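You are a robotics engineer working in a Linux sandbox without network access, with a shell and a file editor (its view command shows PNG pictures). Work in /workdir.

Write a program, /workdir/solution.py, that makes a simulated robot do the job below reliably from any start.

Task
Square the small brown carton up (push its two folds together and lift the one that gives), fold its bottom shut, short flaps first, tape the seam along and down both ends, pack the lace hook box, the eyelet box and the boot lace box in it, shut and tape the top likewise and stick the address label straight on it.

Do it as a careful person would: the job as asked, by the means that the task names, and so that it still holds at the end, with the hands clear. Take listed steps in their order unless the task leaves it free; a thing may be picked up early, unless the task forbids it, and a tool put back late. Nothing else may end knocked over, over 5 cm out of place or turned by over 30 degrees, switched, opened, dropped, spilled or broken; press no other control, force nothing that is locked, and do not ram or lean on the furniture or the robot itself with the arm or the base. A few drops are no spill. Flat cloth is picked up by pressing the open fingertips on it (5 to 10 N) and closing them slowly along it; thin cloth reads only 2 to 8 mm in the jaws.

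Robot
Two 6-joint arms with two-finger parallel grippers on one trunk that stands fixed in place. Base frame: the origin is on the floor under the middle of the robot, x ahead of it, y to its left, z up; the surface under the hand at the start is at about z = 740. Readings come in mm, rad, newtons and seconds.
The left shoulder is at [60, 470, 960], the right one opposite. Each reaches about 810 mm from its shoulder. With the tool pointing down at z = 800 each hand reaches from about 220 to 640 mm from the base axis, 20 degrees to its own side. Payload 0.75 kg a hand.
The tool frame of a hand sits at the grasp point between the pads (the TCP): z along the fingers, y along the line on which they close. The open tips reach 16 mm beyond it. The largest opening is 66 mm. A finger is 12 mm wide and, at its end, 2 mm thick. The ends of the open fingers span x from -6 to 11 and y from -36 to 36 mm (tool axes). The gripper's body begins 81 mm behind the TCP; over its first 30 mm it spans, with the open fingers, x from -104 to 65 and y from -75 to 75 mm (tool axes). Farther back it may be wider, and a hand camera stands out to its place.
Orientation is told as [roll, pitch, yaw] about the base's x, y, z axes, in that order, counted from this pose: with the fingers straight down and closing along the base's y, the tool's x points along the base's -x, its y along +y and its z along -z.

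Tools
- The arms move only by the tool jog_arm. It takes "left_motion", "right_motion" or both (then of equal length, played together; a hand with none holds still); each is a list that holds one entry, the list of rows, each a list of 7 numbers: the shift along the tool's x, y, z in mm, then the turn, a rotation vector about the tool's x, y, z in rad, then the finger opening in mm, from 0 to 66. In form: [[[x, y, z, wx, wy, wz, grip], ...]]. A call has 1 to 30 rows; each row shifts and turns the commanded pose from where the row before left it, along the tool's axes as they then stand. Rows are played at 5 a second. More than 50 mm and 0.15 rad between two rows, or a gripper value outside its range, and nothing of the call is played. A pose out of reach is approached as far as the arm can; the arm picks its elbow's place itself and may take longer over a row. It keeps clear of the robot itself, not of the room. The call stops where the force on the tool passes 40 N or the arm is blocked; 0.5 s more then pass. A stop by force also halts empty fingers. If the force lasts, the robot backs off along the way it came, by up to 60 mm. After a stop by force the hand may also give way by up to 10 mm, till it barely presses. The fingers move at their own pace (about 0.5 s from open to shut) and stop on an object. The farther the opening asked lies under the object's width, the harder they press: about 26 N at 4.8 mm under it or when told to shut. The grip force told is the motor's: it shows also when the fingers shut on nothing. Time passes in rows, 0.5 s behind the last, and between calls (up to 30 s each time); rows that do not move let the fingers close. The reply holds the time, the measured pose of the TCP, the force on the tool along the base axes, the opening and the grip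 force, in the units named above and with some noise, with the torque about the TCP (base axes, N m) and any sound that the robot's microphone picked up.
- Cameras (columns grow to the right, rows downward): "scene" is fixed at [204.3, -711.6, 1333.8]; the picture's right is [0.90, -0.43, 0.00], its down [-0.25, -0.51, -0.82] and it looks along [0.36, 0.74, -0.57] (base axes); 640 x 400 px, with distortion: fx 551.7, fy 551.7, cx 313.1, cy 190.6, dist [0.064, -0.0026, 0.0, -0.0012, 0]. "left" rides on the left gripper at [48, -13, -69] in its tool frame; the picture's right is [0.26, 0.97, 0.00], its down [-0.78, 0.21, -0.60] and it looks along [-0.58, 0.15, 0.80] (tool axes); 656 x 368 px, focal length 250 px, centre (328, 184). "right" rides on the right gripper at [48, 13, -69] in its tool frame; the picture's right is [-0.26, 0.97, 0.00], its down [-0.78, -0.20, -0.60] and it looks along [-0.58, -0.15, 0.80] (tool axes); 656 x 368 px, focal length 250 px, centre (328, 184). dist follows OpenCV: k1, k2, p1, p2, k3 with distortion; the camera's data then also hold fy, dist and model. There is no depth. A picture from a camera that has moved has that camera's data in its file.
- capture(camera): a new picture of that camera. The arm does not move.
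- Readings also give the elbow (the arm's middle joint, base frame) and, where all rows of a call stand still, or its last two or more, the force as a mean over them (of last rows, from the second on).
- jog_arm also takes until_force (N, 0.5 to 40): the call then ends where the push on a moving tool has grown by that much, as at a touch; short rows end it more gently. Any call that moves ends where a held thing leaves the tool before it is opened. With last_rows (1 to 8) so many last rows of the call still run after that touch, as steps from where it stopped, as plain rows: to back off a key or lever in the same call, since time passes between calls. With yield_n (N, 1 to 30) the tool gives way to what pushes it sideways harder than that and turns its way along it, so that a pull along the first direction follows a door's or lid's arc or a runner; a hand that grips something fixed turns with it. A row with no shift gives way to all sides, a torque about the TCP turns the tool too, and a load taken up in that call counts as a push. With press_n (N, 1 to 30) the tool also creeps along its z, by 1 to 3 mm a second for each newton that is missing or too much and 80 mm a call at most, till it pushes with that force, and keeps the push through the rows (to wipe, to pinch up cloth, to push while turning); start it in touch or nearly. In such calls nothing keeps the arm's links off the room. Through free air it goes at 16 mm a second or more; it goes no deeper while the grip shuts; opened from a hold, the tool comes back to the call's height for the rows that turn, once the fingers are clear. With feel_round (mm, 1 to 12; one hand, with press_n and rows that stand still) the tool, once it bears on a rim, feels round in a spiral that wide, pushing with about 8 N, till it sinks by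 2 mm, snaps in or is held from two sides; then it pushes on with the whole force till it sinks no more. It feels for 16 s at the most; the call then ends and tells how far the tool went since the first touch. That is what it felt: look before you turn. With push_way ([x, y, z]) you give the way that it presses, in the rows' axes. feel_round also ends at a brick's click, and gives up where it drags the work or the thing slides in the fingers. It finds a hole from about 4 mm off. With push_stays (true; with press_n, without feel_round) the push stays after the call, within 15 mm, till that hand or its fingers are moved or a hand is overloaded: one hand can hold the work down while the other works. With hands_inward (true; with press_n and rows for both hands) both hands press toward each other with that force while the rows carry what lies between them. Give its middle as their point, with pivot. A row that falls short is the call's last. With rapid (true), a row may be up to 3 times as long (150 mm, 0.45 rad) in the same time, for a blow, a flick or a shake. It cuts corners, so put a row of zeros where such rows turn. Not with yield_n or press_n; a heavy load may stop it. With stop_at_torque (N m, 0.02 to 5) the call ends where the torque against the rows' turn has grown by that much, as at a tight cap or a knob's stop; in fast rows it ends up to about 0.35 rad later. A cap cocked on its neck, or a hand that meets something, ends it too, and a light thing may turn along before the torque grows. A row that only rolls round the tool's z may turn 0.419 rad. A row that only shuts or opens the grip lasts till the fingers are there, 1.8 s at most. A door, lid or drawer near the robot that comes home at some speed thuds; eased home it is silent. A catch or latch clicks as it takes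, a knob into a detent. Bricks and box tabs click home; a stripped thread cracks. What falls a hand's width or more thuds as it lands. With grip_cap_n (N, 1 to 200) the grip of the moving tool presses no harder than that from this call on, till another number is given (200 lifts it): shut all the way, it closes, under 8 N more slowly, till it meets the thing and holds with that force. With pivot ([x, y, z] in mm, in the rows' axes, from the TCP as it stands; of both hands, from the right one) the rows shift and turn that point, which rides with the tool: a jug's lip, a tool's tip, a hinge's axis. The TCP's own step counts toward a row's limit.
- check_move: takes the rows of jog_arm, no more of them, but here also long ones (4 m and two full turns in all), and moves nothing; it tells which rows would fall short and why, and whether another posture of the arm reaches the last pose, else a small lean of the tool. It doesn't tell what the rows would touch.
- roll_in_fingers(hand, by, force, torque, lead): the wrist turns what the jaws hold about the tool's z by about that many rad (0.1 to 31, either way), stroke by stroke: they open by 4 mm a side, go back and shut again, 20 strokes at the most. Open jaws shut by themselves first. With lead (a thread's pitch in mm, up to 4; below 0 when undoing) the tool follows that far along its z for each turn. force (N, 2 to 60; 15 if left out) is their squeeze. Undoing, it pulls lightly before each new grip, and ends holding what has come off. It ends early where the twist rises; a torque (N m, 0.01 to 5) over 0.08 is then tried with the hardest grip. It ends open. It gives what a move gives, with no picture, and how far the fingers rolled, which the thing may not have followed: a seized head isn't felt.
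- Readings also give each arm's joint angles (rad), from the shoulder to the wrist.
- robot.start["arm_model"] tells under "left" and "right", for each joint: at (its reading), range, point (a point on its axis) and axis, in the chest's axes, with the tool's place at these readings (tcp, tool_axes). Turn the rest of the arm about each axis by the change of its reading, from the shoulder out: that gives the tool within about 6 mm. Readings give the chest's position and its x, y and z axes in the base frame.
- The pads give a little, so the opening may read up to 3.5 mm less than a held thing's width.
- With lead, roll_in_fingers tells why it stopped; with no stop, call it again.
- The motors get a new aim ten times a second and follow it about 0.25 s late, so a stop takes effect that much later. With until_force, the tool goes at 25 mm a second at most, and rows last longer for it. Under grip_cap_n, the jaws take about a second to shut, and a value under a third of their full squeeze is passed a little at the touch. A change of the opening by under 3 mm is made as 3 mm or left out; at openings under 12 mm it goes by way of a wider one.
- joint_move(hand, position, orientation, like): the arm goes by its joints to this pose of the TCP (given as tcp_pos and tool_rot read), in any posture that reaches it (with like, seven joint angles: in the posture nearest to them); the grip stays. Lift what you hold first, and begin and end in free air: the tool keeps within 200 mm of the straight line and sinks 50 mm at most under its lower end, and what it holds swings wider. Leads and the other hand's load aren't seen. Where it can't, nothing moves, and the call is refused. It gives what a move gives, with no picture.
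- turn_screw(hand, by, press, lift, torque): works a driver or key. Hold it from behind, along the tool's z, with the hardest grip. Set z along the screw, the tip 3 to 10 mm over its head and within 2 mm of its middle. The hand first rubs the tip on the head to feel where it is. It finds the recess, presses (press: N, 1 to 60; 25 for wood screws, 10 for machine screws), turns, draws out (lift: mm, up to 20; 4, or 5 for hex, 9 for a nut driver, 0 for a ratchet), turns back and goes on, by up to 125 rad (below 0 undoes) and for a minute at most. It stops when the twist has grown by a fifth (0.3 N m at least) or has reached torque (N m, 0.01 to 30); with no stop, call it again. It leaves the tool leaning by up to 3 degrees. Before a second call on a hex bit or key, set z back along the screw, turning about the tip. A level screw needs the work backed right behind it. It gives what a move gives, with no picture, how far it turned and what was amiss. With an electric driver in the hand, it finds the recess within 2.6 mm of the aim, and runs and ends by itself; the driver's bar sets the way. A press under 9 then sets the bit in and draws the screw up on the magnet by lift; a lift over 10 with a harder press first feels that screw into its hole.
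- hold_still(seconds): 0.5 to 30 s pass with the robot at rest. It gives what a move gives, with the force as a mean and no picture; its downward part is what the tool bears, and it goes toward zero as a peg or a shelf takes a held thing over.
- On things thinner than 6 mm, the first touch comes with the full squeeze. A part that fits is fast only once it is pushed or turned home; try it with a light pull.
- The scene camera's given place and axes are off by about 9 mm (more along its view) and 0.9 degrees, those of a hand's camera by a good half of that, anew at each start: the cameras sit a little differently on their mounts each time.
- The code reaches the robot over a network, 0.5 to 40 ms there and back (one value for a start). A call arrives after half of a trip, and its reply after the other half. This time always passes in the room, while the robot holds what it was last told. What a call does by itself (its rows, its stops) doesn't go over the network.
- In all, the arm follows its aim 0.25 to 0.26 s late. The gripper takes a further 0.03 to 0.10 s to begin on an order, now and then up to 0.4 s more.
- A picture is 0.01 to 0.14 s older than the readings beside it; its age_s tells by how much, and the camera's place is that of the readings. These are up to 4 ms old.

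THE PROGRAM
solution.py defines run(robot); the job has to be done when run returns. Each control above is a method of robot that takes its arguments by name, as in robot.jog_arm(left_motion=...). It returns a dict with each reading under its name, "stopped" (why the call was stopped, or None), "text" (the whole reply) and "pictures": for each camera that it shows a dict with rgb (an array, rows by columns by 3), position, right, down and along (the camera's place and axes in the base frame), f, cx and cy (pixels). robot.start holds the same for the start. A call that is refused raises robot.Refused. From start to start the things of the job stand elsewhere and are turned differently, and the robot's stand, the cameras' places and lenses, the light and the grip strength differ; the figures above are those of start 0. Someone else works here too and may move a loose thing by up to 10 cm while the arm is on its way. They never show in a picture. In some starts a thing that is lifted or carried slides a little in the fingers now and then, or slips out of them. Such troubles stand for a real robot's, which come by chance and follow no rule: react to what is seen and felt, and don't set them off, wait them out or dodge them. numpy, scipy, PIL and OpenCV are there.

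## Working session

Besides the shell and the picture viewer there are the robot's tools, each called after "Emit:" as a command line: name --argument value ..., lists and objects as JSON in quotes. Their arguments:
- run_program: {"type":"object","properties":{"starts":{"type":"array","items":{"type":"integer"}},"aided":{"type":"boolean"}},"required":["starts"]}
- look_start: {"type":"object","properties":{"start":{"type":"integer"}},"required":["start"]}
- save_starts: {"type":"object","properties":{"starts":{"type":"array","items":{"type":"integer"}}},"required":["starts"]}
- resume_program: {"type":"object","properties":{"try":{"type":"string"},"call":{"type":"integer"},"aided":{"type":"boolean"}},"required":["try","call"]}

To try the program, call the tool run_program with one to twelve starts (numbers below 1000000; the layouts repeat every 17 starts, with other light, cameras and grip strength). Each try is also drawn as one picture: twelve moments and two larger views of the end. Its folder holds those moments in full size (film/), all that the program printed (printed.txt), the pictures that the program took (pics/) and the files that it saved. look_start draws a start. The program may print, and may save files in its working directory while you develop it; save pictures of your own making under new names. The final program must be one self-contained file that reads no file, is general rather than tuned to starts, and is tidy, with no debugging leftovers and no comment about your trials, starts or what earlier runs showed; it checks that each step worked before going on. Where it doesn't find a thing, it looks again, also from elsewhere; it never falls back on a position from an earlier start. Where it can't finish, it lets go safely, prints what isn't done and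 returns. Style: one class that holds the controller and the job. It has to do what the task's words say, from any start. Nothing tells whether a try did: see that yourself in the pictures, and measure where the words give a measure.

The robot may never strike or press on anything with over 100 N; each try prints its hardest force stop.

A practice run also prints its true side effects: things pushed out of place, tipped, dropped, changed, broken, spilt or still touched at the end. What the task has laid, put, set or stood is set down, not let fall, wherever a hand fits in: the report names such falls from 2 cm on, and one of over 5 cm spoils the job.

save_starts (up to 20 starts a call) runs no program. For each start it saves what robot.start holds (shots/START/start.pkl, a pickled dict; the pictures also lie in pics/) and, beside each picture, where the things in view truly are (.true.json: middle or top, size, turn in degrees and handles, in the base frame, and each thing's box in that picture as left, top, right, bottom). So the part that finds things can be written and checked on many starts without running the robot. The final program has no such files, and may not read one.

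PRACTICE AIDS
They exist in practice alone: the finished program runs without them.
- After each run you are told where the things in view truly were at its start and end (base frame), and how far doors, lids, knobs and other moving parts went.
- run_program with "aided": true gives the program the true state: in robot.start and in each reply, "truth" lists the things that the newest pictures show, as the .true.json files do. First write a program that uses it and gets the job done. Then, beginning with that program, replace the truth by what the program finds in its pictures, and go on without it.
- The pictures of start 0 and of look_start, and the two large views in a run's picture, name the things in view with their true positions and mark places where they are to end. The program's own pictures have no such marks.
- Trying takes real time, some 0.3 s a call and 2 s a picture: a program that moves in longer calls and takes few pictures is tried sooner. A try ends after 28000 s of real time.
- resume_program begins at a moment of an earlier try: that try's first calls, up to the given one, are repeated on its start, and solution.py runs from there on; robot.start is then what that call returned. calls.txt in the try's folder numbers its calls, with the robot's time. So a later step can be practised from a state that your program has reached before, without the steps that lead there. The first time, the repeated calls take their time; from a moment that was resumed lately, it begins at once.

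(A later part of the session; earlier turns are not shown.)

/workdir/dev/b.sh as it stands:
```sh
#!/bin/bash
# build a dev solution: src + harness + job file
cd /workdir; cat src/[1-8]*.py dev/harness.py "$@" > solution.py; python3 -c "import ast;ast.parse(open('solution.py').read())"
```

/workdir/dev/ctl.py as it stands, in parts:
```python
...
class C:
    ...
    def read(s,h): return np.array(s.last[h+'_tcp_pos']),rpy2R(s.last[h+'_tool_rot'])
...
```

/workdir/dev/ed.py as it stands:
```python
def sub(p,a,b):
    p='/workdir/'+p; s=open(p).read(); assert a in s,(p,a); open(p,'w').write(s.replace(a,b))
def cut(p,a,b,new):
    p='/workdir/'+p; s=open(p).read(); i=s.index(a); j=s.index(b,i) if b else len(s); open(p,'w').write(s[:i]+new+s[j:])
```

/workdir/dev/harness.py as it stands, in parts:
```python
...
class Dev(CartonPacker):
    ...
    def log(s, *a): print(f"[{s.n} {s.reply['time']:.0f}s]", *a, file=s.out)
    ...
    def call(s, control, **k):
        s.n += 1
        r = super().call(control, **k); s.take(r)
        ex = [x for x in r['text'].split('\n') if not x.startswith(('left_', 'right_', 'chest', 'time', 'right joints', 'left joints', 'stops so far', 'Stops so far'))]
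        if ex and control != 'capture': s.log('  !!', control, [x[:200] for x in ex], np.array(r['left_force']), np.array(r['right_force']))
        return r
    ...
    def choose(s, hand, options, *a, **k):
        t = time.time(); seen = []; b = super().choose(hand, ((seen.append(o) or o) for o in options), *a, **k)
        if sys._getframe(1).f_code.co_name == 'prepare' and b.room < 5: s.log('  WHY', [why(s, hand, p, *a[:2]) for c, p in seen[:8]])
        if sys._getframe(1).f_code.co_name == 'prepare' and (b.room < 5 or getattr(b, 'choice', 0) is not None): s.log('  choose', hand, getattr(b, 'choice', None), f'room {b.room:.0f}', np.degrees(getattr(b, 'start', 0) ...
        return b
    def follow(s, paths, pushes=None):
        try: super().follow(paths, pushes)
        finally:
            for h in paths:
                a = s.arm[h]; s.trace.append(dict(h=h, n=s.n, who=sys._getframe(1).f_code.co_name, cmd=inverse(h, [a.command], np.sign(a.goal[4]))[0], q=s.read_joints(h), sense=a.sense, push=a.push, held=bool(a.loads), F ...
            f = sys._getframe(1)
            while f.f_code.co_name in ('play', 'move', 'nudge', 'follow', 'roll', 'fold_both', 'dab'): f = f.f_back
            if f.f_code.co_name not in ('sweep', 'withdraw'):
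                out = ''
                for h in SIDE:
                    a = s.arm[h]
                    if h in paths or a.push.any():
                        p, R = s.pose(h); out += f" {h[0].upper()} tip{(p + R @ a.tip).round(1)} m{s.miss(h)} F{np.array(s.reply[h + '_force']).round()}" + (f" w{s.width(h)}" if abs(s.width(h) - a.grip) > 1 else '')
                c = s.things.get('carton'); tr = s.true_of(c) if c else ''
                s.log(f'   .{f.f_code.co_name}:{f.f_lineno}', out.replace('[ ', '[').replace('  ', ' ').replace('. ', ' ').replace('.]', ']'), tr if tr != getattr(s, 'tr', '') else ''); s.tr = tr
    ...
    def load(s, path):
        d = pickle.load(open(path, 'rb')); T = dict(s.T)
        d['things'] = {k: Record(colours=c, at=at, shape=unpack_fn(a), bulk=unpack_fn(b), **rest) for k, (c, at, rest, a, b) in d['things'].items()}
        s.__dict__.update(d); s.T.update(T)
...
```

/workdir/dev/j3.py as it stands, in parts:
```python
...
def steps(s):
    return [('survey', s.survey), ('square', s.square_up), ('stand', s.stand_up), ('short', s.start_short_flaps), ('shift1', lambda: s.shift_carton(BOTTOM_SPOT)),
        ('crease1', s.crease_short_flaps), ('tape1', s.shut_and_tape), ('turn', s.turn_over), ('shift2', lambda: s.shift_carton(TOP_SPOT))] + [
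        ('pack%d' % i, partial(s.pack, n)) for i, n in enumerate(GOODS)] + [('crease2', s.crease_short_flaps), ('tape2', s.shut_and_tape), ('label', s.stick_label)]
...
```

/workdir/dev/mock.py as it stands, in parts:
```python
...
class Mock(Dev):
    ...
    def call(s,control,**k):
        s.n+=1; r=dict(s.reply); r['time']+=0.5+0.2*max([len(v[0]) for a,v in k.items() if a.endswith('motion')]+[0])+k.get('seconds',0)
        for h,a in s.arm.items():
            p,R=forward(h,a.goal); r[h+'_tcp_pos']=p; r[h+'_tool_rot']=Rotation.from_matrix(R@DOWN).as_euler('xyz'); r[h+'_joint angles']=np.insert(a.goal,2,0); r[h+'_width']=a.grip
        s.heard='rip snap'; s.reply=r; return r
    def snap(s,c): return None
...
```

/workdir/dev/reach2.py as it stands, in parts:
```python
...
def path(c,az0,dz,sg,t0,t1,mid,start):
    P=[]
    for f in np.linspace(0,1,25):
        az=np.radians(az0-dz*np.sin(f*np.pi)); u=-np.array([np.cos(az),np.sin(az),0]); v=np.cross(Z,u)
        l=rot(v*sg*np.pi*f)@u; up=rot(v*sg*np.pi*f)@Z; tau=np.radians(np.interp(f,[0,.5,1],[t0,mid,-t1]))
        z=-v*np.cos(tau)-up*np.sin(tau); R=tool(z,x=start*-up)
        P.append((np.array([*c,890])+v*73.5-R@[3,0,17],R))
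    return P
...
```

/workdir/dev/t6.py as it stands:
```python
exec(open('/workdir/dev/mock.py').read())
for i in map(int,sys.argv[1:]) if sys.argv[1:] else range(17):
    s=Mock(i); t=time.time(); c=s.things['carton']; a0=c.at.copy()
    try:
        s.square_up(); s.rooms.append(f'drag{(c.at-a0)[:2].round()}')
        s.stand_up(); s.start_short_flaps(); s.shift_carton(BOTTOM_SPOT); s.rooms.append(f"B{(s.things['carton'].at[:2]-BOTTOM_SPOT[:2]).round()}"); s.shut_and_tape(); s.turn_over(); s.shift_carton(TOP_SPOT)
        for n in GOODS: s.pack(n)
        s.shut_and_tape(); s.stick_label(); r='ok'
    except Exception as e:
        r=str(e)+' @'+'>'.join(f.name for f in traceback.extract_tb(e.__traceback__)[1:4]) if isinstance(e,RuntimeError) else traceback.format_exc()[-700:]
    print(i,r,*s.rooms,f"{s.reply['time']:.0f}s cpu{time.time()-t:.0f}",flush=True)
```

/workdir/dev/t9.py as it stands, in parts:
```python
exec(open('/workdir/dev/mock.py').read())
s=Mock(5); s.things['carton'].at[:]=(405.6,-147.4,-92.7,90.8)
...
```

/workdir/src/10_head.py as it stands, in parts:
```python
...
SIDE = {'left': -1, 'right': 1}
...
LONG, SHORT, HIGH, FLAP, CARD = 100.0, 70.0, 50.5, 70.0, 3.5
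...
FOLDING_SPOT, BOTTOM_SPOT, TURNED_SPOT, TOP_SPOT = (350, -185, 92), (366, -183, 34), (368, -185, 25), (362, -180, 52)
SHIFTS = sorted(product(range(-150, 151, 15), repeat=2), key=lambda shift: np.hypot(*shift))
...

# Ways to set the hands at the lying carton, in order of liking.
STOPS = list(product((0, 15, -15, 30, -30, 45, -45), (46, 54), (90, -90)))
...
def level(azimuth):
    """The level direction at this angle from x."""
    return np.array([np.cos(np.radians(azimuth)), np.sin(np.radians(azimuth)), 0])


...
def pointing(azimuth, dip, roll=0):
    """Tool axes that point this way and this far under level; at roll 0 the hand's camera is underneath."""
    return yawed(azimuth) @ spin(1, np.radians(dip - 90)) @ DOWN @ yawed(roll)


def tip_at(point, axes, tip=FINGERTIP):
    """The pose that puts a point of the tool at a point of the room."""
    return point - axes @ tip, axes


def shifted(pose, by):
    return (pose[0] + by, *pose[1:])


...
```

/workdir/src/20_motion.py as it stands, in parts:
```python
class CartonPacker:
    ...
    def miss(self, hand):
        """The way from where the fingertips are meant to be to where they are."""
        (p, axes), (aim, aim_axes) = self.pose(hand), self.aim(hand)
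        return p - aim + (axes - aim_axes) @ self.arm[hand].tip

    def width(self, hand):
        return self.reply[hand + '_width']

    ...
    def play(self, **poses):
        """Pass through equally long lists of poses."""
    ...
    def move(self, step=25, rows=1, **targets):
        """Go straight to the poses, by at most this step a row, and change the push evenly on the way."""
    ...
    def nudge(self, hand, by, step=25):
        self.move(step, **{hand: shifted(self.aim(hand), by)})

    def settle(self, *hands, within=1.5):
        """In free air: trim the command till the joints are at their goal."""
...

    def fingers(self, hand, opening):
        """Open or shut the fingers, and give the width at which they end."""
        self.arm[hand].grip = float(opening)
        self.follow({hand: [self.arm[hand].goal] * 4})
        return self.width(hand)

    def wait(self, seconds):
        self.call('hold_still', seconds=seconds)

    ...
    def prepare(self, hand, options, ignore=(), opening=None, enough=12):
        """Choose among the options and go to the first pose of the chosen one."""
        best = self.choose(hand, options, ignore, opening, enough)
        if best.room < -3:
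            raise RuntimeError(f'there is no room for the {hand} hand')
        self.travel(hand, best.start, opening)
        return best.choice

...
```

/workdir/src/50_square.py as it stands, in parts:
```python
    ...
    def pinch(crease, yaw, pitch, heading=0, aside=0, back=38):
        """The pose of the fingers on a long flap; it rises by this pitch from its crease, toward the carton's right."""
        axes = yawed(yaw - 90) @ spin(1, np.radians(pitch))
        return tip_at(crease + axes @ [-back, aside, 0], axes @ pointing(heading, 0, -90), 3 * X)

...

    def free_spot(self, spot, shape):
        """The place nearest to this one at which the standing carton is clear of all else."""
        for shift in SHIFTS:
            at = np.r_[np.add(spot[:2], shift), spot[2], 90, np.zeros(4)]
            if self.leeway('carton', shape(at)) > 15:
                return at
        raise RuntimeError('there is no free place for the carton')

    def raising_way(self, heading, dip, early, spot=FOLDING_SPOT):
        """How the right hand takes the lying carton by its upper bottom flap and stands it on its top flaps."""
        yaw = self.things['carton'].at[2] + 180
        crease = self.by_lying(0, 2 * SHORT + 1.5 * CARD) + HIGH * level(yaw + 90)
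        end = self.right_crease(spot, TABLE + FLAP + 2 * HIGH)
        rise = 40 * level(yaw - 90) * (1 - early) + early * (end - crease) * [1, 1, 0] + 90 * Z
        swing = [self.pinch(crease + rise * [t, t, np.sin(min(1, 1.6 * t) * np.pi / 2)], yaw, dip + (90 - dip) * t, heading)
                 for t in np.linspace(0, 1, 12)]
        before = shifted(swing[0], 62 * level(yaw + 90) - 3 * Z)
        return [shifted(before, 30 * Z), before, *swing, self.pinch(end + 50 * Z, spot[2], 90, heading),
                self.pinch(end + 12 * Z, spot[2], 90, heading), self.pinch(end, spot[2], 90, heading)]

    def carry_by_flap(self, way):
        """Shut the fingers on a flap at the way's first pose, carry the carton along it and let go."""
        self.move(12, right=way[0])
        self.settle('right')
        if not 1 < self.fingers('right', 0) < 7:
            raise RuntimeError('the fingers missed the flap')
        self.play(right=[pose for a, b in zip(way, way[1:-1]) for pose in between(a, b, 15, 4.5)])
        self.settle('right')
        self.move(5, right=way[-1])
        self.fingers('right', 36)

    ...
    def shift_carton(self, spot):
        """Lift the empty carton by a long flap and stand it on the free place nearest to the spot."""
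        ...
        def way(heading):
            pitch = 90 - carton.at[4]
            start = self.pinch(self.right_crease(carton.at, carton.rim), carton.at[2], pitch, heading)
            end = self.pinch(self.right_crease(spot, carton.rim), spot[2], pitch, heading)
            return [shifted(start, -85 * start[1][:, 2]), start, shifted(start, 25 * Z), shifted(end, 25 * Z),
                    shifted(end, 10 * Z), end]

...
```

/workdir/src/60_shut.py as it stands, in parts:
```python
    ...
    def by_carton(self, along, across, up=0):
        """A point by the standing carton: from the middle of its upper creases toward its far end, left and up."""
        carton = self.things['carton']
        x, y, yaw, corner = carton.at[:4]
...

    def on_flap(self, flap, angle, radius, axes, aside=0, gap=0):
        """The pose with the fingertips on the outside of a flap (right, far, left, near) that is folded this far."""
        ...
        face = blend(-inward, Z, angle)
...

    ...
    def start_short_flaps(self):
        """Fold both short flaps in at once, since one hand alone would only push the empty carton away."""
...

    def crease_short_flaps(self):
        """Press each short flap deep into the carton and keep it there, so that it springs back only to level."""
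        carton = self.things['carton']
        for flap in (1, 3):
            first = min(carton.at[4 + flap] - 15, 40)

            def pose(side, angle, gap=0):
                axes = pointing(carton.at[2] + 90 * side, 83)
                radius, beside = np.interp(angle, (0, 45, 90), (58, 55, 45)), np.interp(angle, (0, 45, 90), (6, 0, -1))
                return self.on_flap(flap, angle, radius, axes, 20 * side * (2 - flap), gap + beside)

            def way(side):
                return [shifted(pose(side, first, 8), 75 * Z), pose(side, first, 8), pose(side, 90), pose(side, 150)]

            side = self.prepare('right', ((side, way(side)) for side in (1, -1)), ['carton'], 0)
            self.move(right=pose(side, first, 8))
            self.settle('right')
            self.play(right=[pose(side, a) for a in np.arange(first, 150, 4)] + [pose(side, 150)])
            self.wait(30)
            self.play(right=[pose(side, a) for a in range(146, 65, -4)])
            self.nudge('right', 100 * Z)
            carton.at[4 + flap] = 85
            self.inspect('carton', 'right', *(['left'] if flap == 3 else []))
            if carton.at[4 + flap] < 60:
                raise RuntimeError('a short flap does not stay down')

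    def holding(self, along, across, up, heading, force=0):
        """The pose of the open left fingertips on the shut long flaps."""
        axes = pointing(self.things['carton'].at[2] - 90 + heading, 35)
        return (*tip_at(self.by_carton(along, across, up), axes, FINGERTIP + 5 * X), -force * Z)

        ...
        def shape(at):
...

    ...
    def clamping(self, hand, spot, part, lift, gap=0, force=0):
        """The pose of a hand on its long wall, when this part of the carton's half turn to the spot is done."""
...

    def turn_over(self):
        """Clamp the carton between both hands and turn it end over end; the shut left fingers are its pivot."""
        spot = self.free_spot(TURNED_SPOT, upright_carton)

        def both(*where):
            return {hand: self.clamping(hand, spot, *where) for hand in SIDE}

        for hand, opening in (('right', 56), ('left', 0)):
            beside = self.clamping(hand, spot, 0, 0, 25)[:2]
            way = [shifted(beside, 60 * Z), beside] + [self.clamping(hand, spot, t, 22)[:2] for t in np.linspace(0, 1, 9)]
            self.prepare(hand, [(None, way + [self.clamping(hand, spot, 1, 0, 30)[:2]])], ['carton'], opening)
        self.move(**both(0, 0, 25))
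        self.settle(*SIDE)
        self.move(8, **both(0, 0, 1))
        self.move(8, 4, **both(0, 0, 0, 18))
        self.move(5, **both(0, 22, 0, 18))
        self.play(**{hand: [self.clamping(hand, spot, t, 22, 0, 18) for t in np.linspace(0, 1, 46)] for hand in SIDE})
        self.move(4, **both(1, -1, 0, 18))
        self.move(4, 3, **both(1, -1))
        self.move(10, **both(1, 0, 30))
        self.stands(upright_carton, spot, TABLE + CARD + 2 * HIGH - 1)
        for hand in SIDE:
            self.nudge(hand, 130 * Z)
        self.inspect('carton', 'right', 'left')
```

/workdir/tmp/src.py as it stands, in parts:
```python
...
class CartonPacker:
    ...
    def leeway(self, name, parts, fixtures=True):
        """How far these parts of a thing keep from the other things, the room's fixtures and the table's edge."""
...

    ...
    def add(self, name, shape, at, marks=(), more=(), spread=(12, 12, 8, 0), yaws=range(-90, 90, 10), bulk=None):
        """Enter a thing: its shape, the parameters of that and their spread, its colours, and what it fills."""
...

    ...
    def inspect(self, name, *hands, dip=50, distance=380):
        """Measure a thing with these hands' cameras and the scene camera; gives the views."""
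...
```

```bash
cd /workdir; cat > dev/lg.sh <<'E'
#!/bin/bash
# condensed log of a run: lg.sh RUN [from-pattern] [to-pattern]
f=$(ls -d /workdir/runs/$1*|head -1)/log.txt
awk -v a="${2:-.}" -v b="${3:-ZZZ}" '$0~a{p=1} p{print} p&&$0~b{exit}' $f | grep -v -E "\.settle|SAVED|LOADED|^ |^$" | sed -E 's/ +/ /g; s/\[ /[/g; s/\. / /g; s/\.\]/]/g; s/ \]/]/g; s/tilt 0 //; s/ 0\.0s$//; s/ [0-9]+s\]/]/; s/'"'"'//g' | cut -c1-${W:-230}
E
chmod +x dev/lg.sh; dev/lg.sh 069
```

```text
[158] ===== stand
[158] choose right (0, 27, 0.3, array([350., -185., 92., 90., 0., 0., 0., 0])) room 23 [86 14 121 -71 70 42]
[160] measure carton [0] from [405.6 -147.4 -92.7 90.8] to [405 -153.9 -93 93.2] sup 0.89 sh 1.00 TRUE [409 -151 742] -93.0 W 91.7 {}
[161] .stand_up:1129 R tip[273.2 -146.8 890.7] m[-0.7 0.4 -1.1] F[-0 1 4] 
[162] .carry_by_flap:1116 R tip[334.9 -149.4 893.9] m[-1 1 -0.9] F[-4 -10 3] TRUE [415 -151 742] -93.0 W 91.5 {}
[164] .fingers:447 R tip[337 -148.6 897.2] m[1.1 1.7 2.4] F[1 4 -2] w3.3 TRUE [425 -150 742] -93.0 W 91.1 {backB: -19}
[165] .carry_by_flap:1120 R tip[423.5 -183.8 947.5] m[1.8 -1.3 3.5] F[8 7 16] w2.3 TRUE [354.7 -178.6 861] -89.0 tilt 90 W 88.5 {}
[169] .carry_by_flap:1122 R tip[424.7 -183.5 947.2] m[3 -1 15.2] F[10 1 34] w2.4 TRUE [355.7 -178.6 862] -89.0 tilt 90 W 88.5 {}
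[170] .fingers:447 R tip[415.9 -181.6 921.2] m[-5.8 0.9 -10.8] F[2 2 5] TRUE [355.7 -178.6 861] -89.0 tilt 90 W 88.5 {backB: -4}
[171] .stand_up:1133 R tip[416.5 -179.2 1002.9] m[-5.2 3.3 -9.1] F[-0 -0 -7] 
[178] measure carton [1, 2, 3] from [350 -185 92 93.2 0 0 0 0] to [353 -175.4 91.2 87.4 -3.1 0.6 -0.7 -1.4] sup 0.79 sh 0.97 TRUE [355.7 -178.6 861] -89.0 tilt 90 W 88.5 {backB: -4}
[179] ===== short
[179] choose right 180 room 84 [-4 -4 123 56 78 63]
[180] choose left 0 room 95 [49 19 90 57 38 -76]
[182] .face_flaps:1190 L tip[349.9 -56.6 958.6] m[-0.6 0.5 -0.9] F[-6 8 2] R tip[355.1 -294.7 958.7] m[-0.4 0.4 -0.4] F[2 -1 6] 
[186] .start_short_flaps:1203 L tip[354.4 -124 919.8] m[2.5 -1 8.9] F[-6 12 5] R tip[354.9 -226.6 912.7] m[0.8 1.3 1.9] F[3 -1 8] TRUE [354.7 -177.6 861] -87.0 tilt 90 W 88.1 {leftB: 82, backB: -4, rightB: 90}
[188] .start_short_flaps:1205 L tip[354.1 -100.7 952.2] m[2.7 0.4 1.5] F[12 -16 -1] R tip[355.2 -249.2 951.5] m[0.6 0.6 0.9] F[5 2 -5] TRUE [355.7 -178.3 861] -87.0 tilt 90 W 87.5 {leftB: 46, backB: -5, rightB: 51}
[196] measure carton [4, 5] from [353 -175.4 91.2 87.4 -3.1 50 -0.7 50] to [353.2 -173.9 92.9 88.2 -2.7 48.3 -0.4 50] sup 0.85 sh 0.98 TRUE [355.7 -178.3 861] -87.0 tilt 90 W 87.5 {leftB: 46, backB: -5, rightB: 51}
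[197] ===== shift1
[197] choose right (0,) room 72 [39 27 57 2 98 -54]
[199] measure carton [6] from [353.2 -173.9 92.9 88.2 -2.7 48.3 -0.4 50] to [352 -175.1 93.1 86.1 -4.6 49 -15.4 50] sup 0.96 sh 0.98 TRUE [355.7 -178.3 861] -87.0 tilt 90 W 87.5 {leftB: 46, backB: -5, rightB: 51}
[200] .carry_by_flap:1116 R tip[424.1 -168 931] m[-1.2 3.2 -0.9] F[2 2 5] 
[204] .fingers:447 R tip[425.6 -170.5 934.8] m[0.3 0.7 2.8] F[13 12 1] w2.3 
[205] .carry_by_flap:1120 R tip[406.5 -244 943.8] m[-0.5 -0.1 1.9] F[2 1 4] w2.3 TRUE [369.2 -188.3 863] -146.0 tilt 87 W 87.2 {leftB: 46, backB: -7, rightB: 51}
[207] .carry_by_flap:1122 R tip[407.7 -244.2 934.9] m[0.6 -0.3 3] F[4 1 12] w2.3 TRUE [370 -186.5 862] -146.0 tilt 90 W 87.0 {leftB: 46, backB: -4, rightB: 51}
[208] .fingers:447 R tip[406.5 -244.5 931.6] m[-0.5 -0.7 -0.3] F[-1 -1 4] TRUE [369 -186.5 861] -146.0 tilt 90 W 87.0 {leftB: 46, backB: -4, rightB: 51}
[209] .shift_carton:1154 R tip[409.8 -251.6 1011.7] m[-0.8 -2.4 -0] F[-0 -0 -6] 
[216] measure carton [7, 8, 9] from [366 -183 34 86.1 -4.6 49 -15.4 50] to [366.3 -183.4 33.5 86.5 -3.4 48.8 1.1 53.8] sup 0.91 sh 0.98 TRUE [369 -186.5 861] -146.0 tilt 90 W 87.0 {leftB: 46, backB: -4, rightB: 51}
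[217] ===== crease1
[217] choose right 1 room 49 [41 31 47 7 102 -81]
[219] .crease_short_flaps:1229 R tip[420.8 -120.4 964.9] m[-1.2 2.1 3.7] F[11 9 4] 
[222] .crease_short_flaps:1231 R tip[417.9 -124.9 868.7] m[0.1 0.4 -1.2] F[-9 -8 3] TRUE [380 -174.7 861] -149.0 tilt 90 W 86.3 {leftB: 135, backB: -4, rightB: 51}
[224] .crease_short_flaps:1233 R tip[400.5 -135.8 928.9] m[-1 0.3 -2.3] F[-1 0 -7] TRUE [384.8 -170.3 861] -151.0 tilt 90 W 87.2 {leftB: 81, backB: -4, rightB: 51}
[225] .crease_short_flaps:1234 R tip[401.8 -136.6 1027.2] m[0.3 -0.5 -4] F[-12 -10 -6] 
[229] measure carton [10, 11] from [366.3 -183.4 33.5 86.5 -3.4 85 1.1 53.8] to [381.9 -166.1 29.4 87 -4.3 86.6 1.3 53.8] sup 0.90 sh 0.97 TRUE [384.8 -170.3 861] -151.0 tilt 90 W 87.2 {leftB: 81, backB: -4, rightB: 51}
[229] choose right 1 room 77 [46 2 90 7 86 -74]
[231] .crease_short_flaps:1229 R tip[305.4 -183.6 959] m[-1.3 2 0.3] F[1 0 5] 
[233] .crease_short_flaps:1231 R tip[308.4 -185.1 871.7] m[1.7 0.4 1.8] F[10 8 2] TRUE [377.9 -173.8 866] -150.0 tilt 90 W 87.2 {leftB: 81, backB: -4, rightB: 138}
[235] .crease_short_flaps:1233 R tip[325.9 -179.1 930] m[2.1 -3.2 -1.2] F[1 -0 -7] TRUE [368 -177.2 861] -149.0 tilt 90 W 87.2 {leftB: 81, backB: -4, rightB: 94}
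[236] .crease_short_flaps:1234 R tip[325 -179 1029.9] m[1.3 -3.1 -1.3] F[0 -0 -6] 
[243] measure carton [12, 13, 14] from [381.9 -166.1 29.4 87 -4.3 86.6 1.3 85] to [364.9 -174.3 30.4 86.6 -4.1 87.2 0.4 81.7] sup 0.82 sh 0.98 TRUE [368 -177.2 861] -149.0 tilt 90 W 87.2 {leftB: 81, backB: -4, rightB: 94}
[244] ===== tape1
[248] measure tape gun [15, 16] from [472.4 -543.3 -9.7 769] to [472.1 -544.3 -8.6 769] sup 0.68 sh 0.95 TRUE [472.0, -548.0, 769.0] -10.0 tilt 0
[248] choose right 180 room 72 [9 20 84 41 95 65]
[249] choose left 0 room 37 [72 19 87 -24 24 30]
[251] .face_flaps:1190 L tip[292.7 -112.9 960.5] m[-0.8 0.8 -2.5] F[-4 13 2] R tip[416.7 -250.1 958.7] m[-0.2 1.3 -2.8] F[4 -0 5] 
[255] .shut_long_flaps:1249 L tip[314.6 -150.5 960.6] m[-1.3 1.4 6.5] F[-10 26 4] R tip[402.4 -223.8 963] m[9.7 -13.6 8.3] F[18 -8 5] TRUE [368.8 -184.2 861] -150.0 tilt 90 W 89.9 {leftB: 82, frontB: 23, backB: 22, rightB: 82, bac
[256] .shut_long_flaps:1251 L tip[294.4 -115.8 958.4] m[-0.4 -0.1 -2.5] F[6 -17 -1] R tip[414.7 -246.1 964.7] m[1.1 -0.2 3.8] F[-12 -2 -1] TRUE [368.7 -180.6 861] -149.0 tilt 90 W 89.8 {leftB: 81, frontB: 8, backB: 8, rightB: 82}
[256] EXC Traceback (most recent call last):
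RuntimeError: a long flap catches on a short one
[256] END real 169
```

```bash
cd /workdir; python3 - <<'E'
import sys; sys.path.insert(0,'dev')
from ed import *
cut('src/60_shut.py',"    def crease_short_flaps(self):","    def holding(self",'''    def crease_short_flap(self, flap):
        """Fold a short flap in and squeeze it toward its wall, so far that it springs back only to level."""
        carton, inward = self.things['carton'], level(self.things['carton'].at[2] + 90 + 90 * flap)
        first = min(carton.at[4 + flap] - 15, 40)
        squeeze = list(zip(range(66, 20, -9), range(24, 36, 2)))

        def folding(side, angle, gap=0):
            """The pose that has the leading one of the open fingers on the flap."""
            beside = np.interp(angle, (0, 45, 90), (6, 0, -1))
            pose = self.on_flap(flap, angle, 56, pointing(carton.at[2] + 90 * side, 83), 20 * side * (2 - flap), gap + beside)
            return shifted(pose, -35 * inward)

        def astride(side, opening, depth):
            """The pose that has one finger outside the wall, and the other inside on the flap."""
            return shifted(folding(side, 90), (opening / 2 - 21 - np.interp(opening, (40, 66), (3.5, 12))) * inward - (depth + 3) * Z)

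        def way(side):
            behind = folding(side, first, 8)
            return [shifted(behind, 75 * Z), behind, folding(side, 90), astride(side, *squeeze[-1])]

        side = self.prepare('right', ((side, way(side)) for side in (1, -1)), ['carton'], 66)
        self.move(right=way(side)[1])
        self.settle('right')
        self.play(right=[folding(side, angle) for angle in np.linspace(first, 90, int((90 - first) / 4))])
        for steps in (squeeze, squeeze[::-1]):
            for opening, depth in steps:
                self.arm['right'].grip = float(opening)
                self.move(6, right=astride(side, opening, depth))
            if steps is squeeze:
                pressed = self.wait(15)['right_grasp_force']
        self.move(8, right=shifted(folding(side, 90), 20 * Z))
        self.nudge('right', 90 * Z)
        if pressed < 1.5:
            raise RuntimeError('the fingers missed the short flap')
        carton.at[4 + flap] = 90

    def crease_short_flaps(self):
        for flap, hands in ((1, ['right']), (3, SIDE)):
            self.crease_short_flap(flap)
            self.inspect('carton', *hands)

''')
sub('src/20_motion.py',"        self.call('hold_still', seconds=seconds)","        return self.call('hold_still', seconds=seconds)")
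sub('src/20_motion.py',"    def fingers(self, hand, opening):",'''    def set_down(self, hand, rest, above=20):
        """From this far above a pose, lower the hand till its load stands, or a little below the pose."""
        self.move(15, **{hand: shifted(rest, above * Z)})
        self.settle(hand)
        for height in range(above - 8, -6, -4):
            self.move(4, **{hand: shifted(rest, height * Z)})
            if self.miss(hand)[2] > 5:
                return self.move(4, **{hand: shifted(rest, (height + 3) * Z)})

    def fingers(self, hand, opening):''')
sub('src/50_square.py',"""        self.settle('right')
        self.move(5, right=way[-1])
""","""        self.set_down('right', way[-1], 28)
""")
sub('src/50_square.py',"""        return [shifted(before, 30 * Z), before, *swing, self.pinch(end + 50 * Z, spot[2], 90, heading),
                self.pinch(end + 12 * Z, spot[2], 90, heading), self.pinch(end, spot[2], 90, heading)]""","""        rest = self.pinch(end, spot[2], 90, heading)
        return [shifted(before, 30 * Z), before, *swing, shifted(rest, 50 * Z), rest]""")
sub('src/50_square.py',"""shifted(start, 25 * Z), shifted(end, 25 * Z),
                    shifted(end, 10 * Z), end]""","""shifted(start, 28 * Z), shifted(end, 28 * Z), end]""")
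sub('dev/harness.py',"""f" w{s.width(h)}" if abs(s.width(h) - a.grip) > 1""","""f" w{s.width(h)} g{s.reply[h + '_grasp_force']}" if abs(s.width(h) - a.grip) > 0.5""")
E
dev/b.sh dev/j3.py; grep SAVED runs/069_start5/log.txt
```

```text
[179 385s] SAVED /workdir/tmp/ck/384.6_3780_-4753_stand call 179
[197 427s] SAVED /workdir/tmp/ck/427.4_3742_-4753_short call 197
[217 460s] SAVED /workdir/tmp/ck/460.1_3766_-4752_shift1 call 217
[244 585s] SAVED /workdir/tmp/ck/584.7_3776_-4753_crease1 call 244
```

Emit:
resume_program --try "069_start5" --call 217 --aided true

```text
start 5: the program ran to its end; ended at 460 s after 0 calls; force stops 0; side effects: none; picture: runs/070_start5/film.png
truly, at the start (base frame, mm): small brown carton middle [405.0, -157.0, 742.0], turned -93.0 degrees; lace hook box middle [316.0, 203.0, 766.0], turned -86.0 degrees; small brown carton inside top [361.0, -155.0, 813.0], turned -93.0 degrees; eyelet box middle [321.0, 117.0, 765.0], turned -86.0 degrees; boot lace box middle [327.0, 33.0, 764.0], turned -86.0 degrees; address label middle [461.0, 171.0, 815.0], turned -101.0 degrees; small brown carton back wall middle [398.0, -297.0, 751.0], turned to 178.0 degrees (shut 90.0, open 0.0); small brown carton left wall middle [407.0, -127.0, 748.0], turned to 2.0 degrees (shut 90.0, open 0.0); small brown carton left bottom flap middle [325.0, -122.0, 748.0], turned to 0.0 degrees (shut 90.0, open 0.0); small brown carton front bottom flap middle [319.0, -152.0, 742.0], turned to 0.0 degrees (shut 90.0, open 0.0); small brown carton back bottom flap middle [312.0, -292.0, 751.0], turned to 0.0 degrees (shut 90.0, open 0.0); small brown carton right wall middle [396.0, -327.0, 744.0], turned to 2.0 degrees (shut 90.0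, open 0.0); small brown carton right bottom flap middle [314.0, -322.0, 744.0], turned to -0.0 degrees (shut 90.0, open 0.0); small brown carton left top flap middle [489.0, -131.0, 748.0], turned to 0.0 degrees (shut 90.0, open 0.0); small brown carton front top flap middle [492.0, -162.0, 742.0], turned to 0.0 degrees (shut 90.0, open 0.0); small brown carton back top flap middle [484.0, -301.0, 751.0], turned to 0.0 degrees (shut 90.0, open 0.0)
truly, at the end (base frame, mm): small brown carton middle [332.0, -125.0, 861.0], turned -146.0 degrees; lace hook box middle [316.0, 203.0, 766.0], turned -86.0 degrees; eyelet box middle [321.0, 117.0, 765.0], turned -86.0 degrees; boot lace box middle [327.0, 33.0, 764.0], turned -86.0 degrees; address label middle [461.0, 171.0, 815.0], turned -101.0 degrees; small brown carton back bottom flap middle [408.0, -250.0, 948.0], turned to -4.2 degrees (shut 90.0, open 0.0); small brown carton right bottom flap middle [309.0, -228.0, 931.0], turned to 51.0 degrees (shut 90.0, open 0.0); small brown carton back wall middle [407.0, -248.0, 861.0], turned to 93.0 degrees (shut 90.0, open 0.0); small brown carton right wall middle [285.0, -243.0, 861.0], turned to 87.0 degrees (shut 90.0, open 0.0); red tape gun middle [472.0, -548.0, 769.0], turned -10.0 degrees; edge fence middle [493.0, 552.0, 769.0], turned -180.0 degrees; small brown carton left bottom flap middle [432.0, -143.0, 933.0], turned to 46.1 degrees (shut 90.0, open 0.0); small brown carton front bottom flap middle [332.0, -125.0, 948.0], turned to 0.0 degrees (shut 90.0, open 0.0); striker plate middle [493.0, 614.0, 765.0], turned -180.0 degrees; small brown carton back top flap middle [406.0, -248.0, 775.0], turned to 0.2 degrees (shut 90.0, open 0.0); plate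 board middle [493.0, 618.0, 750.0], turned -90.0 degrees
truly, parts that move: small brown carton back wall turns from 90 (shut) to 0 (open) degrees: 178 at the start, 88.3 to 178 on the way, 93 at the end; small brown carton left wall turns from 90 (shut) to 0 (open) degrees: 2 at the start, 2 to 2 on the way, 2 at the end; small brown carton left bottom flap turns from 90 (shut) to 0 (open) degrees: 0 at the start, 0 to 82.9 on the way, 46.1 at the end; small brown carton front bottom flap turns from 90 (shut) to 0 (open) degrees: 0 at the start, 0 to 0 on the way, 0 at the end; small brown carton back bottom flap turns from 90 (shut) to 0 (open) degrees: 0 at the start, -19.2 to 0.5 on the way, -4.2 at the end; small brown carton right wall turns from 90 (shut) to 0 (open) degrees: 2 at the start, 2 to 91.7 on the way, 87 at the end; small brown carton right bottom flap turns from 90 (shut) to 0 (open) degrees: -0 at the start, -0 to 91.5 on the way, 51 at the end; small brown carton left top flap turns from 90 (shut) to 0 (open) degrees: 0 at the start, 0 to 0 on the way, 0 at the end
EXC epare
    raise RuntimeError(f'there is no room for the {hand} hand')
RuntimeError: there is no room for the right hand
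```

```bash
cd /workdir; grep WHY runs/070_start5/log.txt; cat > dev/pre.py <<'E'
# run the remaining steps in the mock from a checkpoint: pre.py CKPT-pattern
exec(open('/workdir/dev/mock.py').read()); exec(open('/workdir/dev/j3.py').read())
s=Mock(5); f=max(glob.glob('/workdir/tmp/ck/*%s*'%sys.argv[1]),key=os.path.getmtime); s.load(f); s.rooms=[]
for a in s.arm.values(): a.offset=np.zeros(6)
s.call('x'); S=steps(s); names=[n for n,_ in S]
try:
    for name,fn in S[names.index(f[:-4].split('_')[-1])+1:]:
        fn(); print(name,*s.rooms,end=' | '); s.rooms=[]
        if name in sys.argv[2:]: break
except Exception as e: print(name,*s.rooms,traceback.format_exc()[-600:])
E
sed -i "s/s.heard='rip snap'; s.reply=r/s.heard='rip snap'; r['right_grasp_force']=5; s.reply=r/" dev/mock.py; python3 dev/pre.py shift1
```

```text
[217 460s]   WHY ['far@0/10', 'far@0/10']
crease1 crease_short_flap:r-inf(far@0/10) Traceback (most recent call last):
  File "/workdir/dev/pre.py", line 8, in <module>
    fn(); print(name,*s.rooms,end=' | '); s.rooms=[]
    ~~^^
  File "/workdir/tmp/src.py", line 1259, in crease_short_flaps
    self.crease_short_flap(flap)
    ~~~~~~~~~~~~~~~~~~~~~~^^^^^^
  File "/workdir/tmp/src.py", line 1241, in crease_short_flap
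    side = self.prepare('right', ((side, way(side)) for side in (1, -1)), ['carton'], 66)
  File "<string>", line 38, in prepare
RuntimeError: unreachable crease_short_flapright
```

```bash
cd /workdir; python3 - <<'E'
import sys; sys.path.insert(0,'dev')
from ed import *
sub('src/60_shut.py',"[shifted(behind, 75 * Z), behind, folding","[shifted(behind, 35 * Z), behind, folding")
sub('dev/j3.py',"""('shift1', lambda: s.shift_carton(BOTTOM_SPOT)),
        ('crease1', s.crease_short_flaps),""","""('crease1', s.crease_short_flaps), ('shift1', lambda: s.shift_carton(BOTTOM_SPOT)),
        """)
sub('dev/t6.py',"s.start_short_flaps(); s.shift","s.start_short_flaps(); s.crease_short_flaps(); s.shift")
E
dev/b.sh dev/j3.py; python3 dev/pre.py short
```

```text
crease1 | shift1 | tape1 | turn turn_over:l-10(boot lace box#7/s25@18/19) | shift2 | pack0 | pack1 | pack2 | crease2 crease_short_flap:r-inf(far@0/9) Traceback (most recent call last):
  File "/workdir/dev/pre.py", line 8, in <module>
    fn(); print(name,*s.rooms,end=' | '); s.rooms=[]
    ~~^^
  File "/workdir/tmp/src.py", line 1259, in crease_short_flaps
    self.crease_short_flap(flap)
    ~~~~~~~~~~~~~~~~~~~~~~^^^^^^
  File "/workdir/tmp/src.py", line 1241, in crease_short_flap
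    side = self.prepare('right', ((side, way(side)) for side in (1, -1)), ['carton'], 66)
  File "<string>", line 38, in prepare
RuntimeError: unreachable crease_short_flapright
```

```bash
cd /workdir; python3 - <<'E'
import sys; sys.path.insert(0,'dev')
from ed import *
cut('src/60_shut.py',"    def crease_short_flap(self, flap):","    def crease_short_flaps(self",'''    def crease_short_flap(self, flap):
        """Fold a short flap in and squeeze it toward its wall, so far that it springs back only to level."""
        carton = self.things['carton']

        def pose(side, opening, inside, up):
            point = self.by_carton((2 - flap) * (LONG - inside + opening / 2), 20 * side * -1, up - CARD)
            return tip_at(point, pointing(carton.at[2] + 90 * side, 83))

        def pass_through(stations):
            for station in stations:
                self.arm['right'].grip = float(station[0])
                self.move(5, right=pose(side, *station))

        ways = ((side, [pose(side, *station) for station in [(12, -34, 85), *CREASING]]) for side in (1, -1))
        side = self.prepare('right', ways, ['carton'], 12)
        self.move(right=pose(side, *CREASING[0]))
        self.settle('right')
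        pass_through(CREASING[1:])
        squeeze = self.wait(15)['right_grasp_force']
        pass_through(CREASING[-2:4:-1])
        self.nudge('right', 110 * Z)
        if squeeze < 1.5:
            raise RuntimeError('the fingers missed the short flap')
        carton.at[4 + flap] = 90

''')
sub('src/60_shut.py',"20 * side * -1, up","-20 * side, up")
sub('src/10_head.py',"# Ways to set the hands at the lying","""# How a short flap is creased: the opening, and the leading fingertip's place inside and above the flap's crease.
CREASING = [(12, -34, 53), (21, 4, 56), (36, 26, 49), (51, 42, 35), (66, 52, 17), (66, 54, 3), (66, 54, -24),
            (57, 48, -26), (48, 41, -28), (39, 34, -30), (30, 26, -32), (21, 17, -34)]

# Ways to set the hands at the lying""")
E
dev/b.sh dev/j3.py; python3 dev/pre.py short
```

```text
crease1 | shift1 | tape1 | turn turn_over:l-10(boot lace box#7/s25@18/19) | shift2 | pack0 | pack1 | pack2 | crease2 | tape2 | label | 
```

```bash
cd /workdir; python3 - <<'E'
import sys; sys.path.insert(0,'dev')
from ed import *
sub('src/60_shut.py',"-20 * side, up","20 * side, up")
cut('src/50_square.py',"    def free_spot(self","    def raising_way",'''    def free_spot(self, spot, shape, *ways):
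        """The place near this one at which the standing carton has room, and each (hand, opening, way to it) too."""
        best, found = -np.inf, None
        for shift in SHIFTS:
            at, cost = np.r_[np.add(spot[:2], shift), spot[2], 90, np.zeros(4)], np.hypot(*shift) / 12
            if 10 - cost > best:
                room = min(10, self.leeway('carton', shape(at)) - 5)
                for hand, opening, way in ways:
                    if room - cost > best:
                        room = min(room, self.choose(hand, [(None, way(at))], ('carton', *SIDE), opening).room)
                if room > -3 and room - cost > best:
                    best, found = room - cost, at
        if found is None:
            raise RuntimeError('there is no free place for the carton')
        return found

''')
cut('src/60_shut.py',"    def turn_over(self","        self.move(**both(0, 0, 25))",'''    def turning_way(self, hand, spot):
        beside = self.clamping(hand, spot, 0, 0, 25)
        turning = [self.clamping(hand, spot, part, 22) for part in np.linspace(0, 1, 9)]
        return [shifted(beside, 60 * Z), beside, *turning, self.clamping(hand, spot, 1, 0, 20)]

    def turn_over(self):
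        """Clamp the carton between both hands and turn it end over end; the shut left fingers are its pivot."""
        ways = [(hand, opening, partial(self.turning_way, hand)) for hand, opening in (('right', 56), ('left', 0))]
        spot = self.free_spot(TURNED_SPOT, upright_carton, *ways)

        def both(*where):
            return {hand: self.clamping(hand, spot, *where) for hand in SIDE}

        for hand, opening, way in ways:
            self.prepare(hand, [(None, way(spot))], ['carton'], opening)
''')
sub('src/60_shut.py',"self.move(10, **both(1, 0, 30))","self.move(10, **both(1, 0, 20))")
E
dev/b.sh dev/j3.py; python3 dev/pre.py short; (python3 dev/t6.py > tmp/t6.txt 2>&1 &)
```

```text
crease1 | shift1 | tape1 | turn | shift2 | pack0 | pack1 | pack2 | crease2 | tape2 | label | 
```

Emit:
resume_program --try "069_start5" --call 197 --aided true

```text
start 5: the program ran to its end; ended at 449 s after 13 calls; force stops 0; side effects: findings left is still touched; findings left bottom is still touched; picture: runs/071_start5/film.png
truly, at the start (base frame, mm): small brown carton middle [405.0, -157.0, 742.0], turned -93.0 degrees; lace hook box middle [316.0, 203.0, 766.0], turned -86.0 degrees; small brown carton inside top [361.0, -155.0, 813.0], turned -93.0 degrees; eyelet box middle [321.0, 117.0, 765.0], turned -86.0 degrees; boot lace box middle [327.0, 33.0, 764.0], turned -86.0 degrees; address label middle [461.0, 171.0, 815.0], turned -101.0 degrees; small brown carton back wall middle [398.0, -297.0, 751.0], turned to 178.0 degrees (shut 90.0, open 0.0); small brown carton left wall middle [407.0, -127.0, 748.0], turned to 2.0 degrees (shut 90.0, open 0.0); small brown carton left bottom flap middle [325.0, -122.0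, 748.0], turned to 0.0 degrees (shut 90.0, open 0.0); small brown carton front bottom flap middle [319.0, -152.0, 742.0], turned to 0.0 degrees (shut 90.0, open 0.0); small brown carton back bottom flap middle [312.0, -292.0, 751.0], turned to 0.0 degrees (shut 90.0, open 0.0); small brown carton right wall middle [396.0, -327.0, 744.0], turned to 2.0 degrees (shut 90.0, open 0.0); small brown carton right bottom flap middle [314.0, -322.0, 744.0], turned to -0.0 degrees (shut 90.0, open 0.0); small brown carton left top flap middle [489.0, -131.0, 748.0], turned to 0.0 degrees (shut 90.0, open 0.0); small brown carton front top flap middle [492.0, -162.0, 742.0], turned to 0.0 degrees (shut 90.0, open 0.0); small brown carton back top flap middle [484.0, -301.0, 751.0], turned to 0.0 degrees (shut 90.0, open 0.0)
truly, at the end (base frame, mm): small brown carton middle [286.0, -179.0, 862.0], turned -86.0 degrees; lace hook box middle [316.0, 203.0, 766.0], turned -86.0 degrees; eyelet box middle [321.0, 117.0, 765.0], turned -86.0 degrees; boot lace box middle [327.0, 33.0, 764.0], turned -86.0 degrees; address label middle [461.0, 171.0, 815.0], turned -101.0 degrees; small brown carton left bottom flap middle [352.0, -103.0, 885.0], turned to 130.5 degrees (shut 90.0, open 0.0); small brown carton left wall middle [352.0, -75.0, 861.0], turned to 87.9 degrees (shut 90.0, open 0.0); small brown carton front bottom flap middle [286.0, -179.0, 948.0], turned to 0.0 degrees (shut 90.0, open 0.0); small brown carton back wall middle [430.0, -175.0, 862.0], turned to 92.1 degrees (shut 90.0, open 0.0); small brown carton back bottom flap middle [433.0, -175.0, 948.0], turned to -4.6 degrees (shut 90.0, open 0.0); small brown carton front top flap middle [287.0, -179.0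, 775.0], turned to 0.9 degrees (shut 90.0, open 0.0); small brown carton right bottom flap middle [364.0, -251.0, 931.0], turned to 50.8 degrees (shut 90.0, open 0.0); small brown carton back top flap middle [429.0, -175.0, 775.0], turned to 0.6 degrees (shut 90.0, open 0.0); small brown carton right wall middle [365.0, -279.0, 862.0], turned to 87.9 degrees (shut 90.0, open 0.0); small brown carton right top flap middle [364.0, -279.0, 779.0], turned to 0.0 degrees (shut 90.0, open 0.0); goods board middle [321.0, 119.0, 744.0], turned -86.0 degrees
truly, parts that move: small brown carton back wall turns from 90 (shut) to 0 (open) degrees: 178 at the start, 88.3 to 178 on the way, 92.1 at the end; small brown carton left wall turns from 90 (shut) to 0 (open) degrees: 2 at the start, 2 to 87.9 on the way, 87.9 at the end; small brown carton left bottom flap turns from 90 (shut) to 0 (open) degrees: 0 at the start, 0 to 130.5 on the way, 130.5 at the end; small brown carton front bottom flap turns from 90 (shut) to 0 (open) degrees: 0 at the start, 0 to 0 on the way, 0 at the end; small brown carton back bottom flap turns from 90 (shut) to 0 (open) degrees: 0 at the start, -19.2 to 0.5 on the way, -4.6 at the end; small brown carton right wall turns from 90 (shut) to 0 (open) degrees: 2 at the start, 2 to 91.7 on the way, 87.9 at the end; small brown carton right bottom flap turns from 90 (shut) to 0 (open) degrees: -0 at the start, -0 to 91.5 on the way, 50.8 at the end; small brown carton left top flap turns from 90 (shut) to 0 (open) degrees: 0 at the start, 0 to 0 on the way, 0 at the end
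EXC e was stopped (stopped in row 1 (right hand): the held thing left the tool; the commanded pose is now the measured one)
```

```bash
cd /workdir; W=330 dev/lg.sh 071; cat tmp/t6.txt
```

```text
[197] ===== crease1
[197] choose right 1 room 44 [56 37 45 6 102 -125]
[200] .crease_short_flap:1248 R tip[325.3 -32.3 960.6] m[-0.8 2.1 0.1] F[13 19 4] 
[202] .pass_through:1244 R tip[328.3 -69.1 962.3] m[0.5 -1.2 -1.2] F[11 17 3] 
[203] .pass_through:1244 R tip[329 -83.9 955.8] m[0.5 -1.6 -0.7] F[11 16 3] 
[204] .pass_through:1244 R tip[329.3 -92.5 943.8] m[0.3 -1.7 1.3] F[10 14 4] TRUE [355.7 -178.3 861] -87.0 tilt 90 W 87.5 {leftB: 54, backB: -5, rightB: 51}
[205] .pass_through:1244 R tip[328.9 -94.5 928.5] m[-0.2 -1.2 4] F[-1 0 5] TRUE [355.7 -185.3 861] -87.0 tilt 90 W 87.5 {leftB: 69, backB: -5, rightB: 51}
[206] .pass_through:1244 R tip[329.4 -96.8 912.2] m[0.2 -1.4 1.7] F[0 3 8] TRUE [355.7 -185.3 861] -87.0 tilt 90 W 87.5 {leftB: 87, backB: -5, rightB: 51}
[207] .pass_through:1244 R tip[329.5 -96.5 885.8] m[0.3 -1.1 2.3] F[1 4 7] TRUE [355.7 -185.3 861] -87.0 tilt 90 W 87.5 {leftB: 117, backB: -5, rightB: 51}
[208] .pass_through:1244 R tip[329.2 -97.1 881.9] m[0.1 -3.3 0.4] F[-3 -6 4] TRUE [355.7 -181.3 861] -87.0 tilt 90 W 87.5 {leftB: 120, backB: -5, rightB: 51}
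[209] .pass_through:1244 R tip[331.1 -92.8 880.5] m[2.1 -1.5 1] F[-8 -12 2] TRUE [356.7 -174.3 861] -87.0 tilt 90 W 87.5 {leftB: 122, backB: -5, rightB: 51}
[210] !! jog_arm [stopped in row 1 (right hand): the held thing left the tool; the commanded pose is now the measured one] [-1.3 1.9 -3.3] [2.4 2.3 2.6]
[210] .pass_through:1244 R tip[330 -90.5 879.6] m[0 0 0] F[2 2 3] w37.5 g0.8 TRUE [357.7 -177 862] -86.0 tilt 90 W 87.5 {leftB: 130, backB: -5, rightB: 51}
[210] EXC Traceback (most recent call last):
RuntimeError: the move was stopped (stopped in row 1 (right hand): the held thing left the tool; the commanded pose is now the measured one)
[210] END real 15
0 there is no free place for the carton @turn_over>free_spot drag[-45. -27.] B[0. 0.] return_gun:r-9(leaflet#2/s146@0/5) 464s cpu6
1 there is no free place for the carton @turn_over>free_spot drag[-12.   3.] B[0. 0.] 459s cpu8
2 the left arm cannot reach its place @stick_label>move>play drag[ -7. -18.] B[0. 0.] stick_label:r-2(carton#8/s25@3/10) 979s cpu14
3 unreachable slide_flatleft @square_up>slide_flat>reach_for slide_flat:l-inf(far@0/10) 8s cpu0
4 there is no place to pass the eyelet box on @pack>pass_on drag[-11.   1.] B[0. 0.] 631s cpu12
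5 there is no place to pass the lace hook box on @pack>pass_on drag[-0. -1.] B[0. 0.] 503s cpu4
6 ok drag[-6. 27.] B[0. 0.] 1040s cpu7
7 there is no free place for the carton @turn_over>free_spot drag[-10. -30.] B[0. 0.] 486s cpu6
8 ok drag[ 0. -1.] B[0. 0.] 1052s cpu6
9 unreachable slide_flatleft @square_up>slide_flat>reach_for slide_flat:l-inf(far@0/10) 9s cpu0
10 ok drag[ 20. -17.] B[0. 0.] 1006s cpu9
11 ok drag[ 0. -1.] B[0. 0.] 1060s cpu9
12 unreachable slide_flatleft @square_up>slide_flat>reach_for slide_flat:l-inf(far@0/9) 7s cpu0
13 there is no free place for the carton @turn_over>free_spot drag[-10. -33.] B[0. 0.] 460s cpu9
```

```bash
cd /workdir; python3 - <<'E'
import sys; sys.path.insert(0,'dev')
from ed import *
cut('src/60_shut.py',"        def pass_through(stations):","        if squeeze < 1.5",'''        ways = ((side, [pose(side, *station) for station in [(12, -34, 85), *CREASING]]) for side in (1, -1))
        side = self.prepare('right', ways, ['carton'], 12)
        self.move(right=pose(side, *CREASING[0]))
        self.settle('right')
        for station in CREASING[1:]:
            self.arm['right'].grip = float(station[0])
            self.move(5, right=pose(side, *station))
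        self.fingers('right', 19)
        squeeze = self.wait(15)['right_grasp_force']
        self.fingers('right', 66)
        self.nudge('right', 40 * Z, 6)
        self.nudge('right', 90 * Z)
''')
cut('src/10_head.py',"CREASING = [","# Ways to set the hands at the lying","CREASING = [(12, -34, 53), (21, 4, 56), (36, 26, 49), (51, 42, 35), (66, 52, 17), (66, 53, -31)]\n\n")
E
dev/b.sh dev/j3.py
```

```text
(no output)
```

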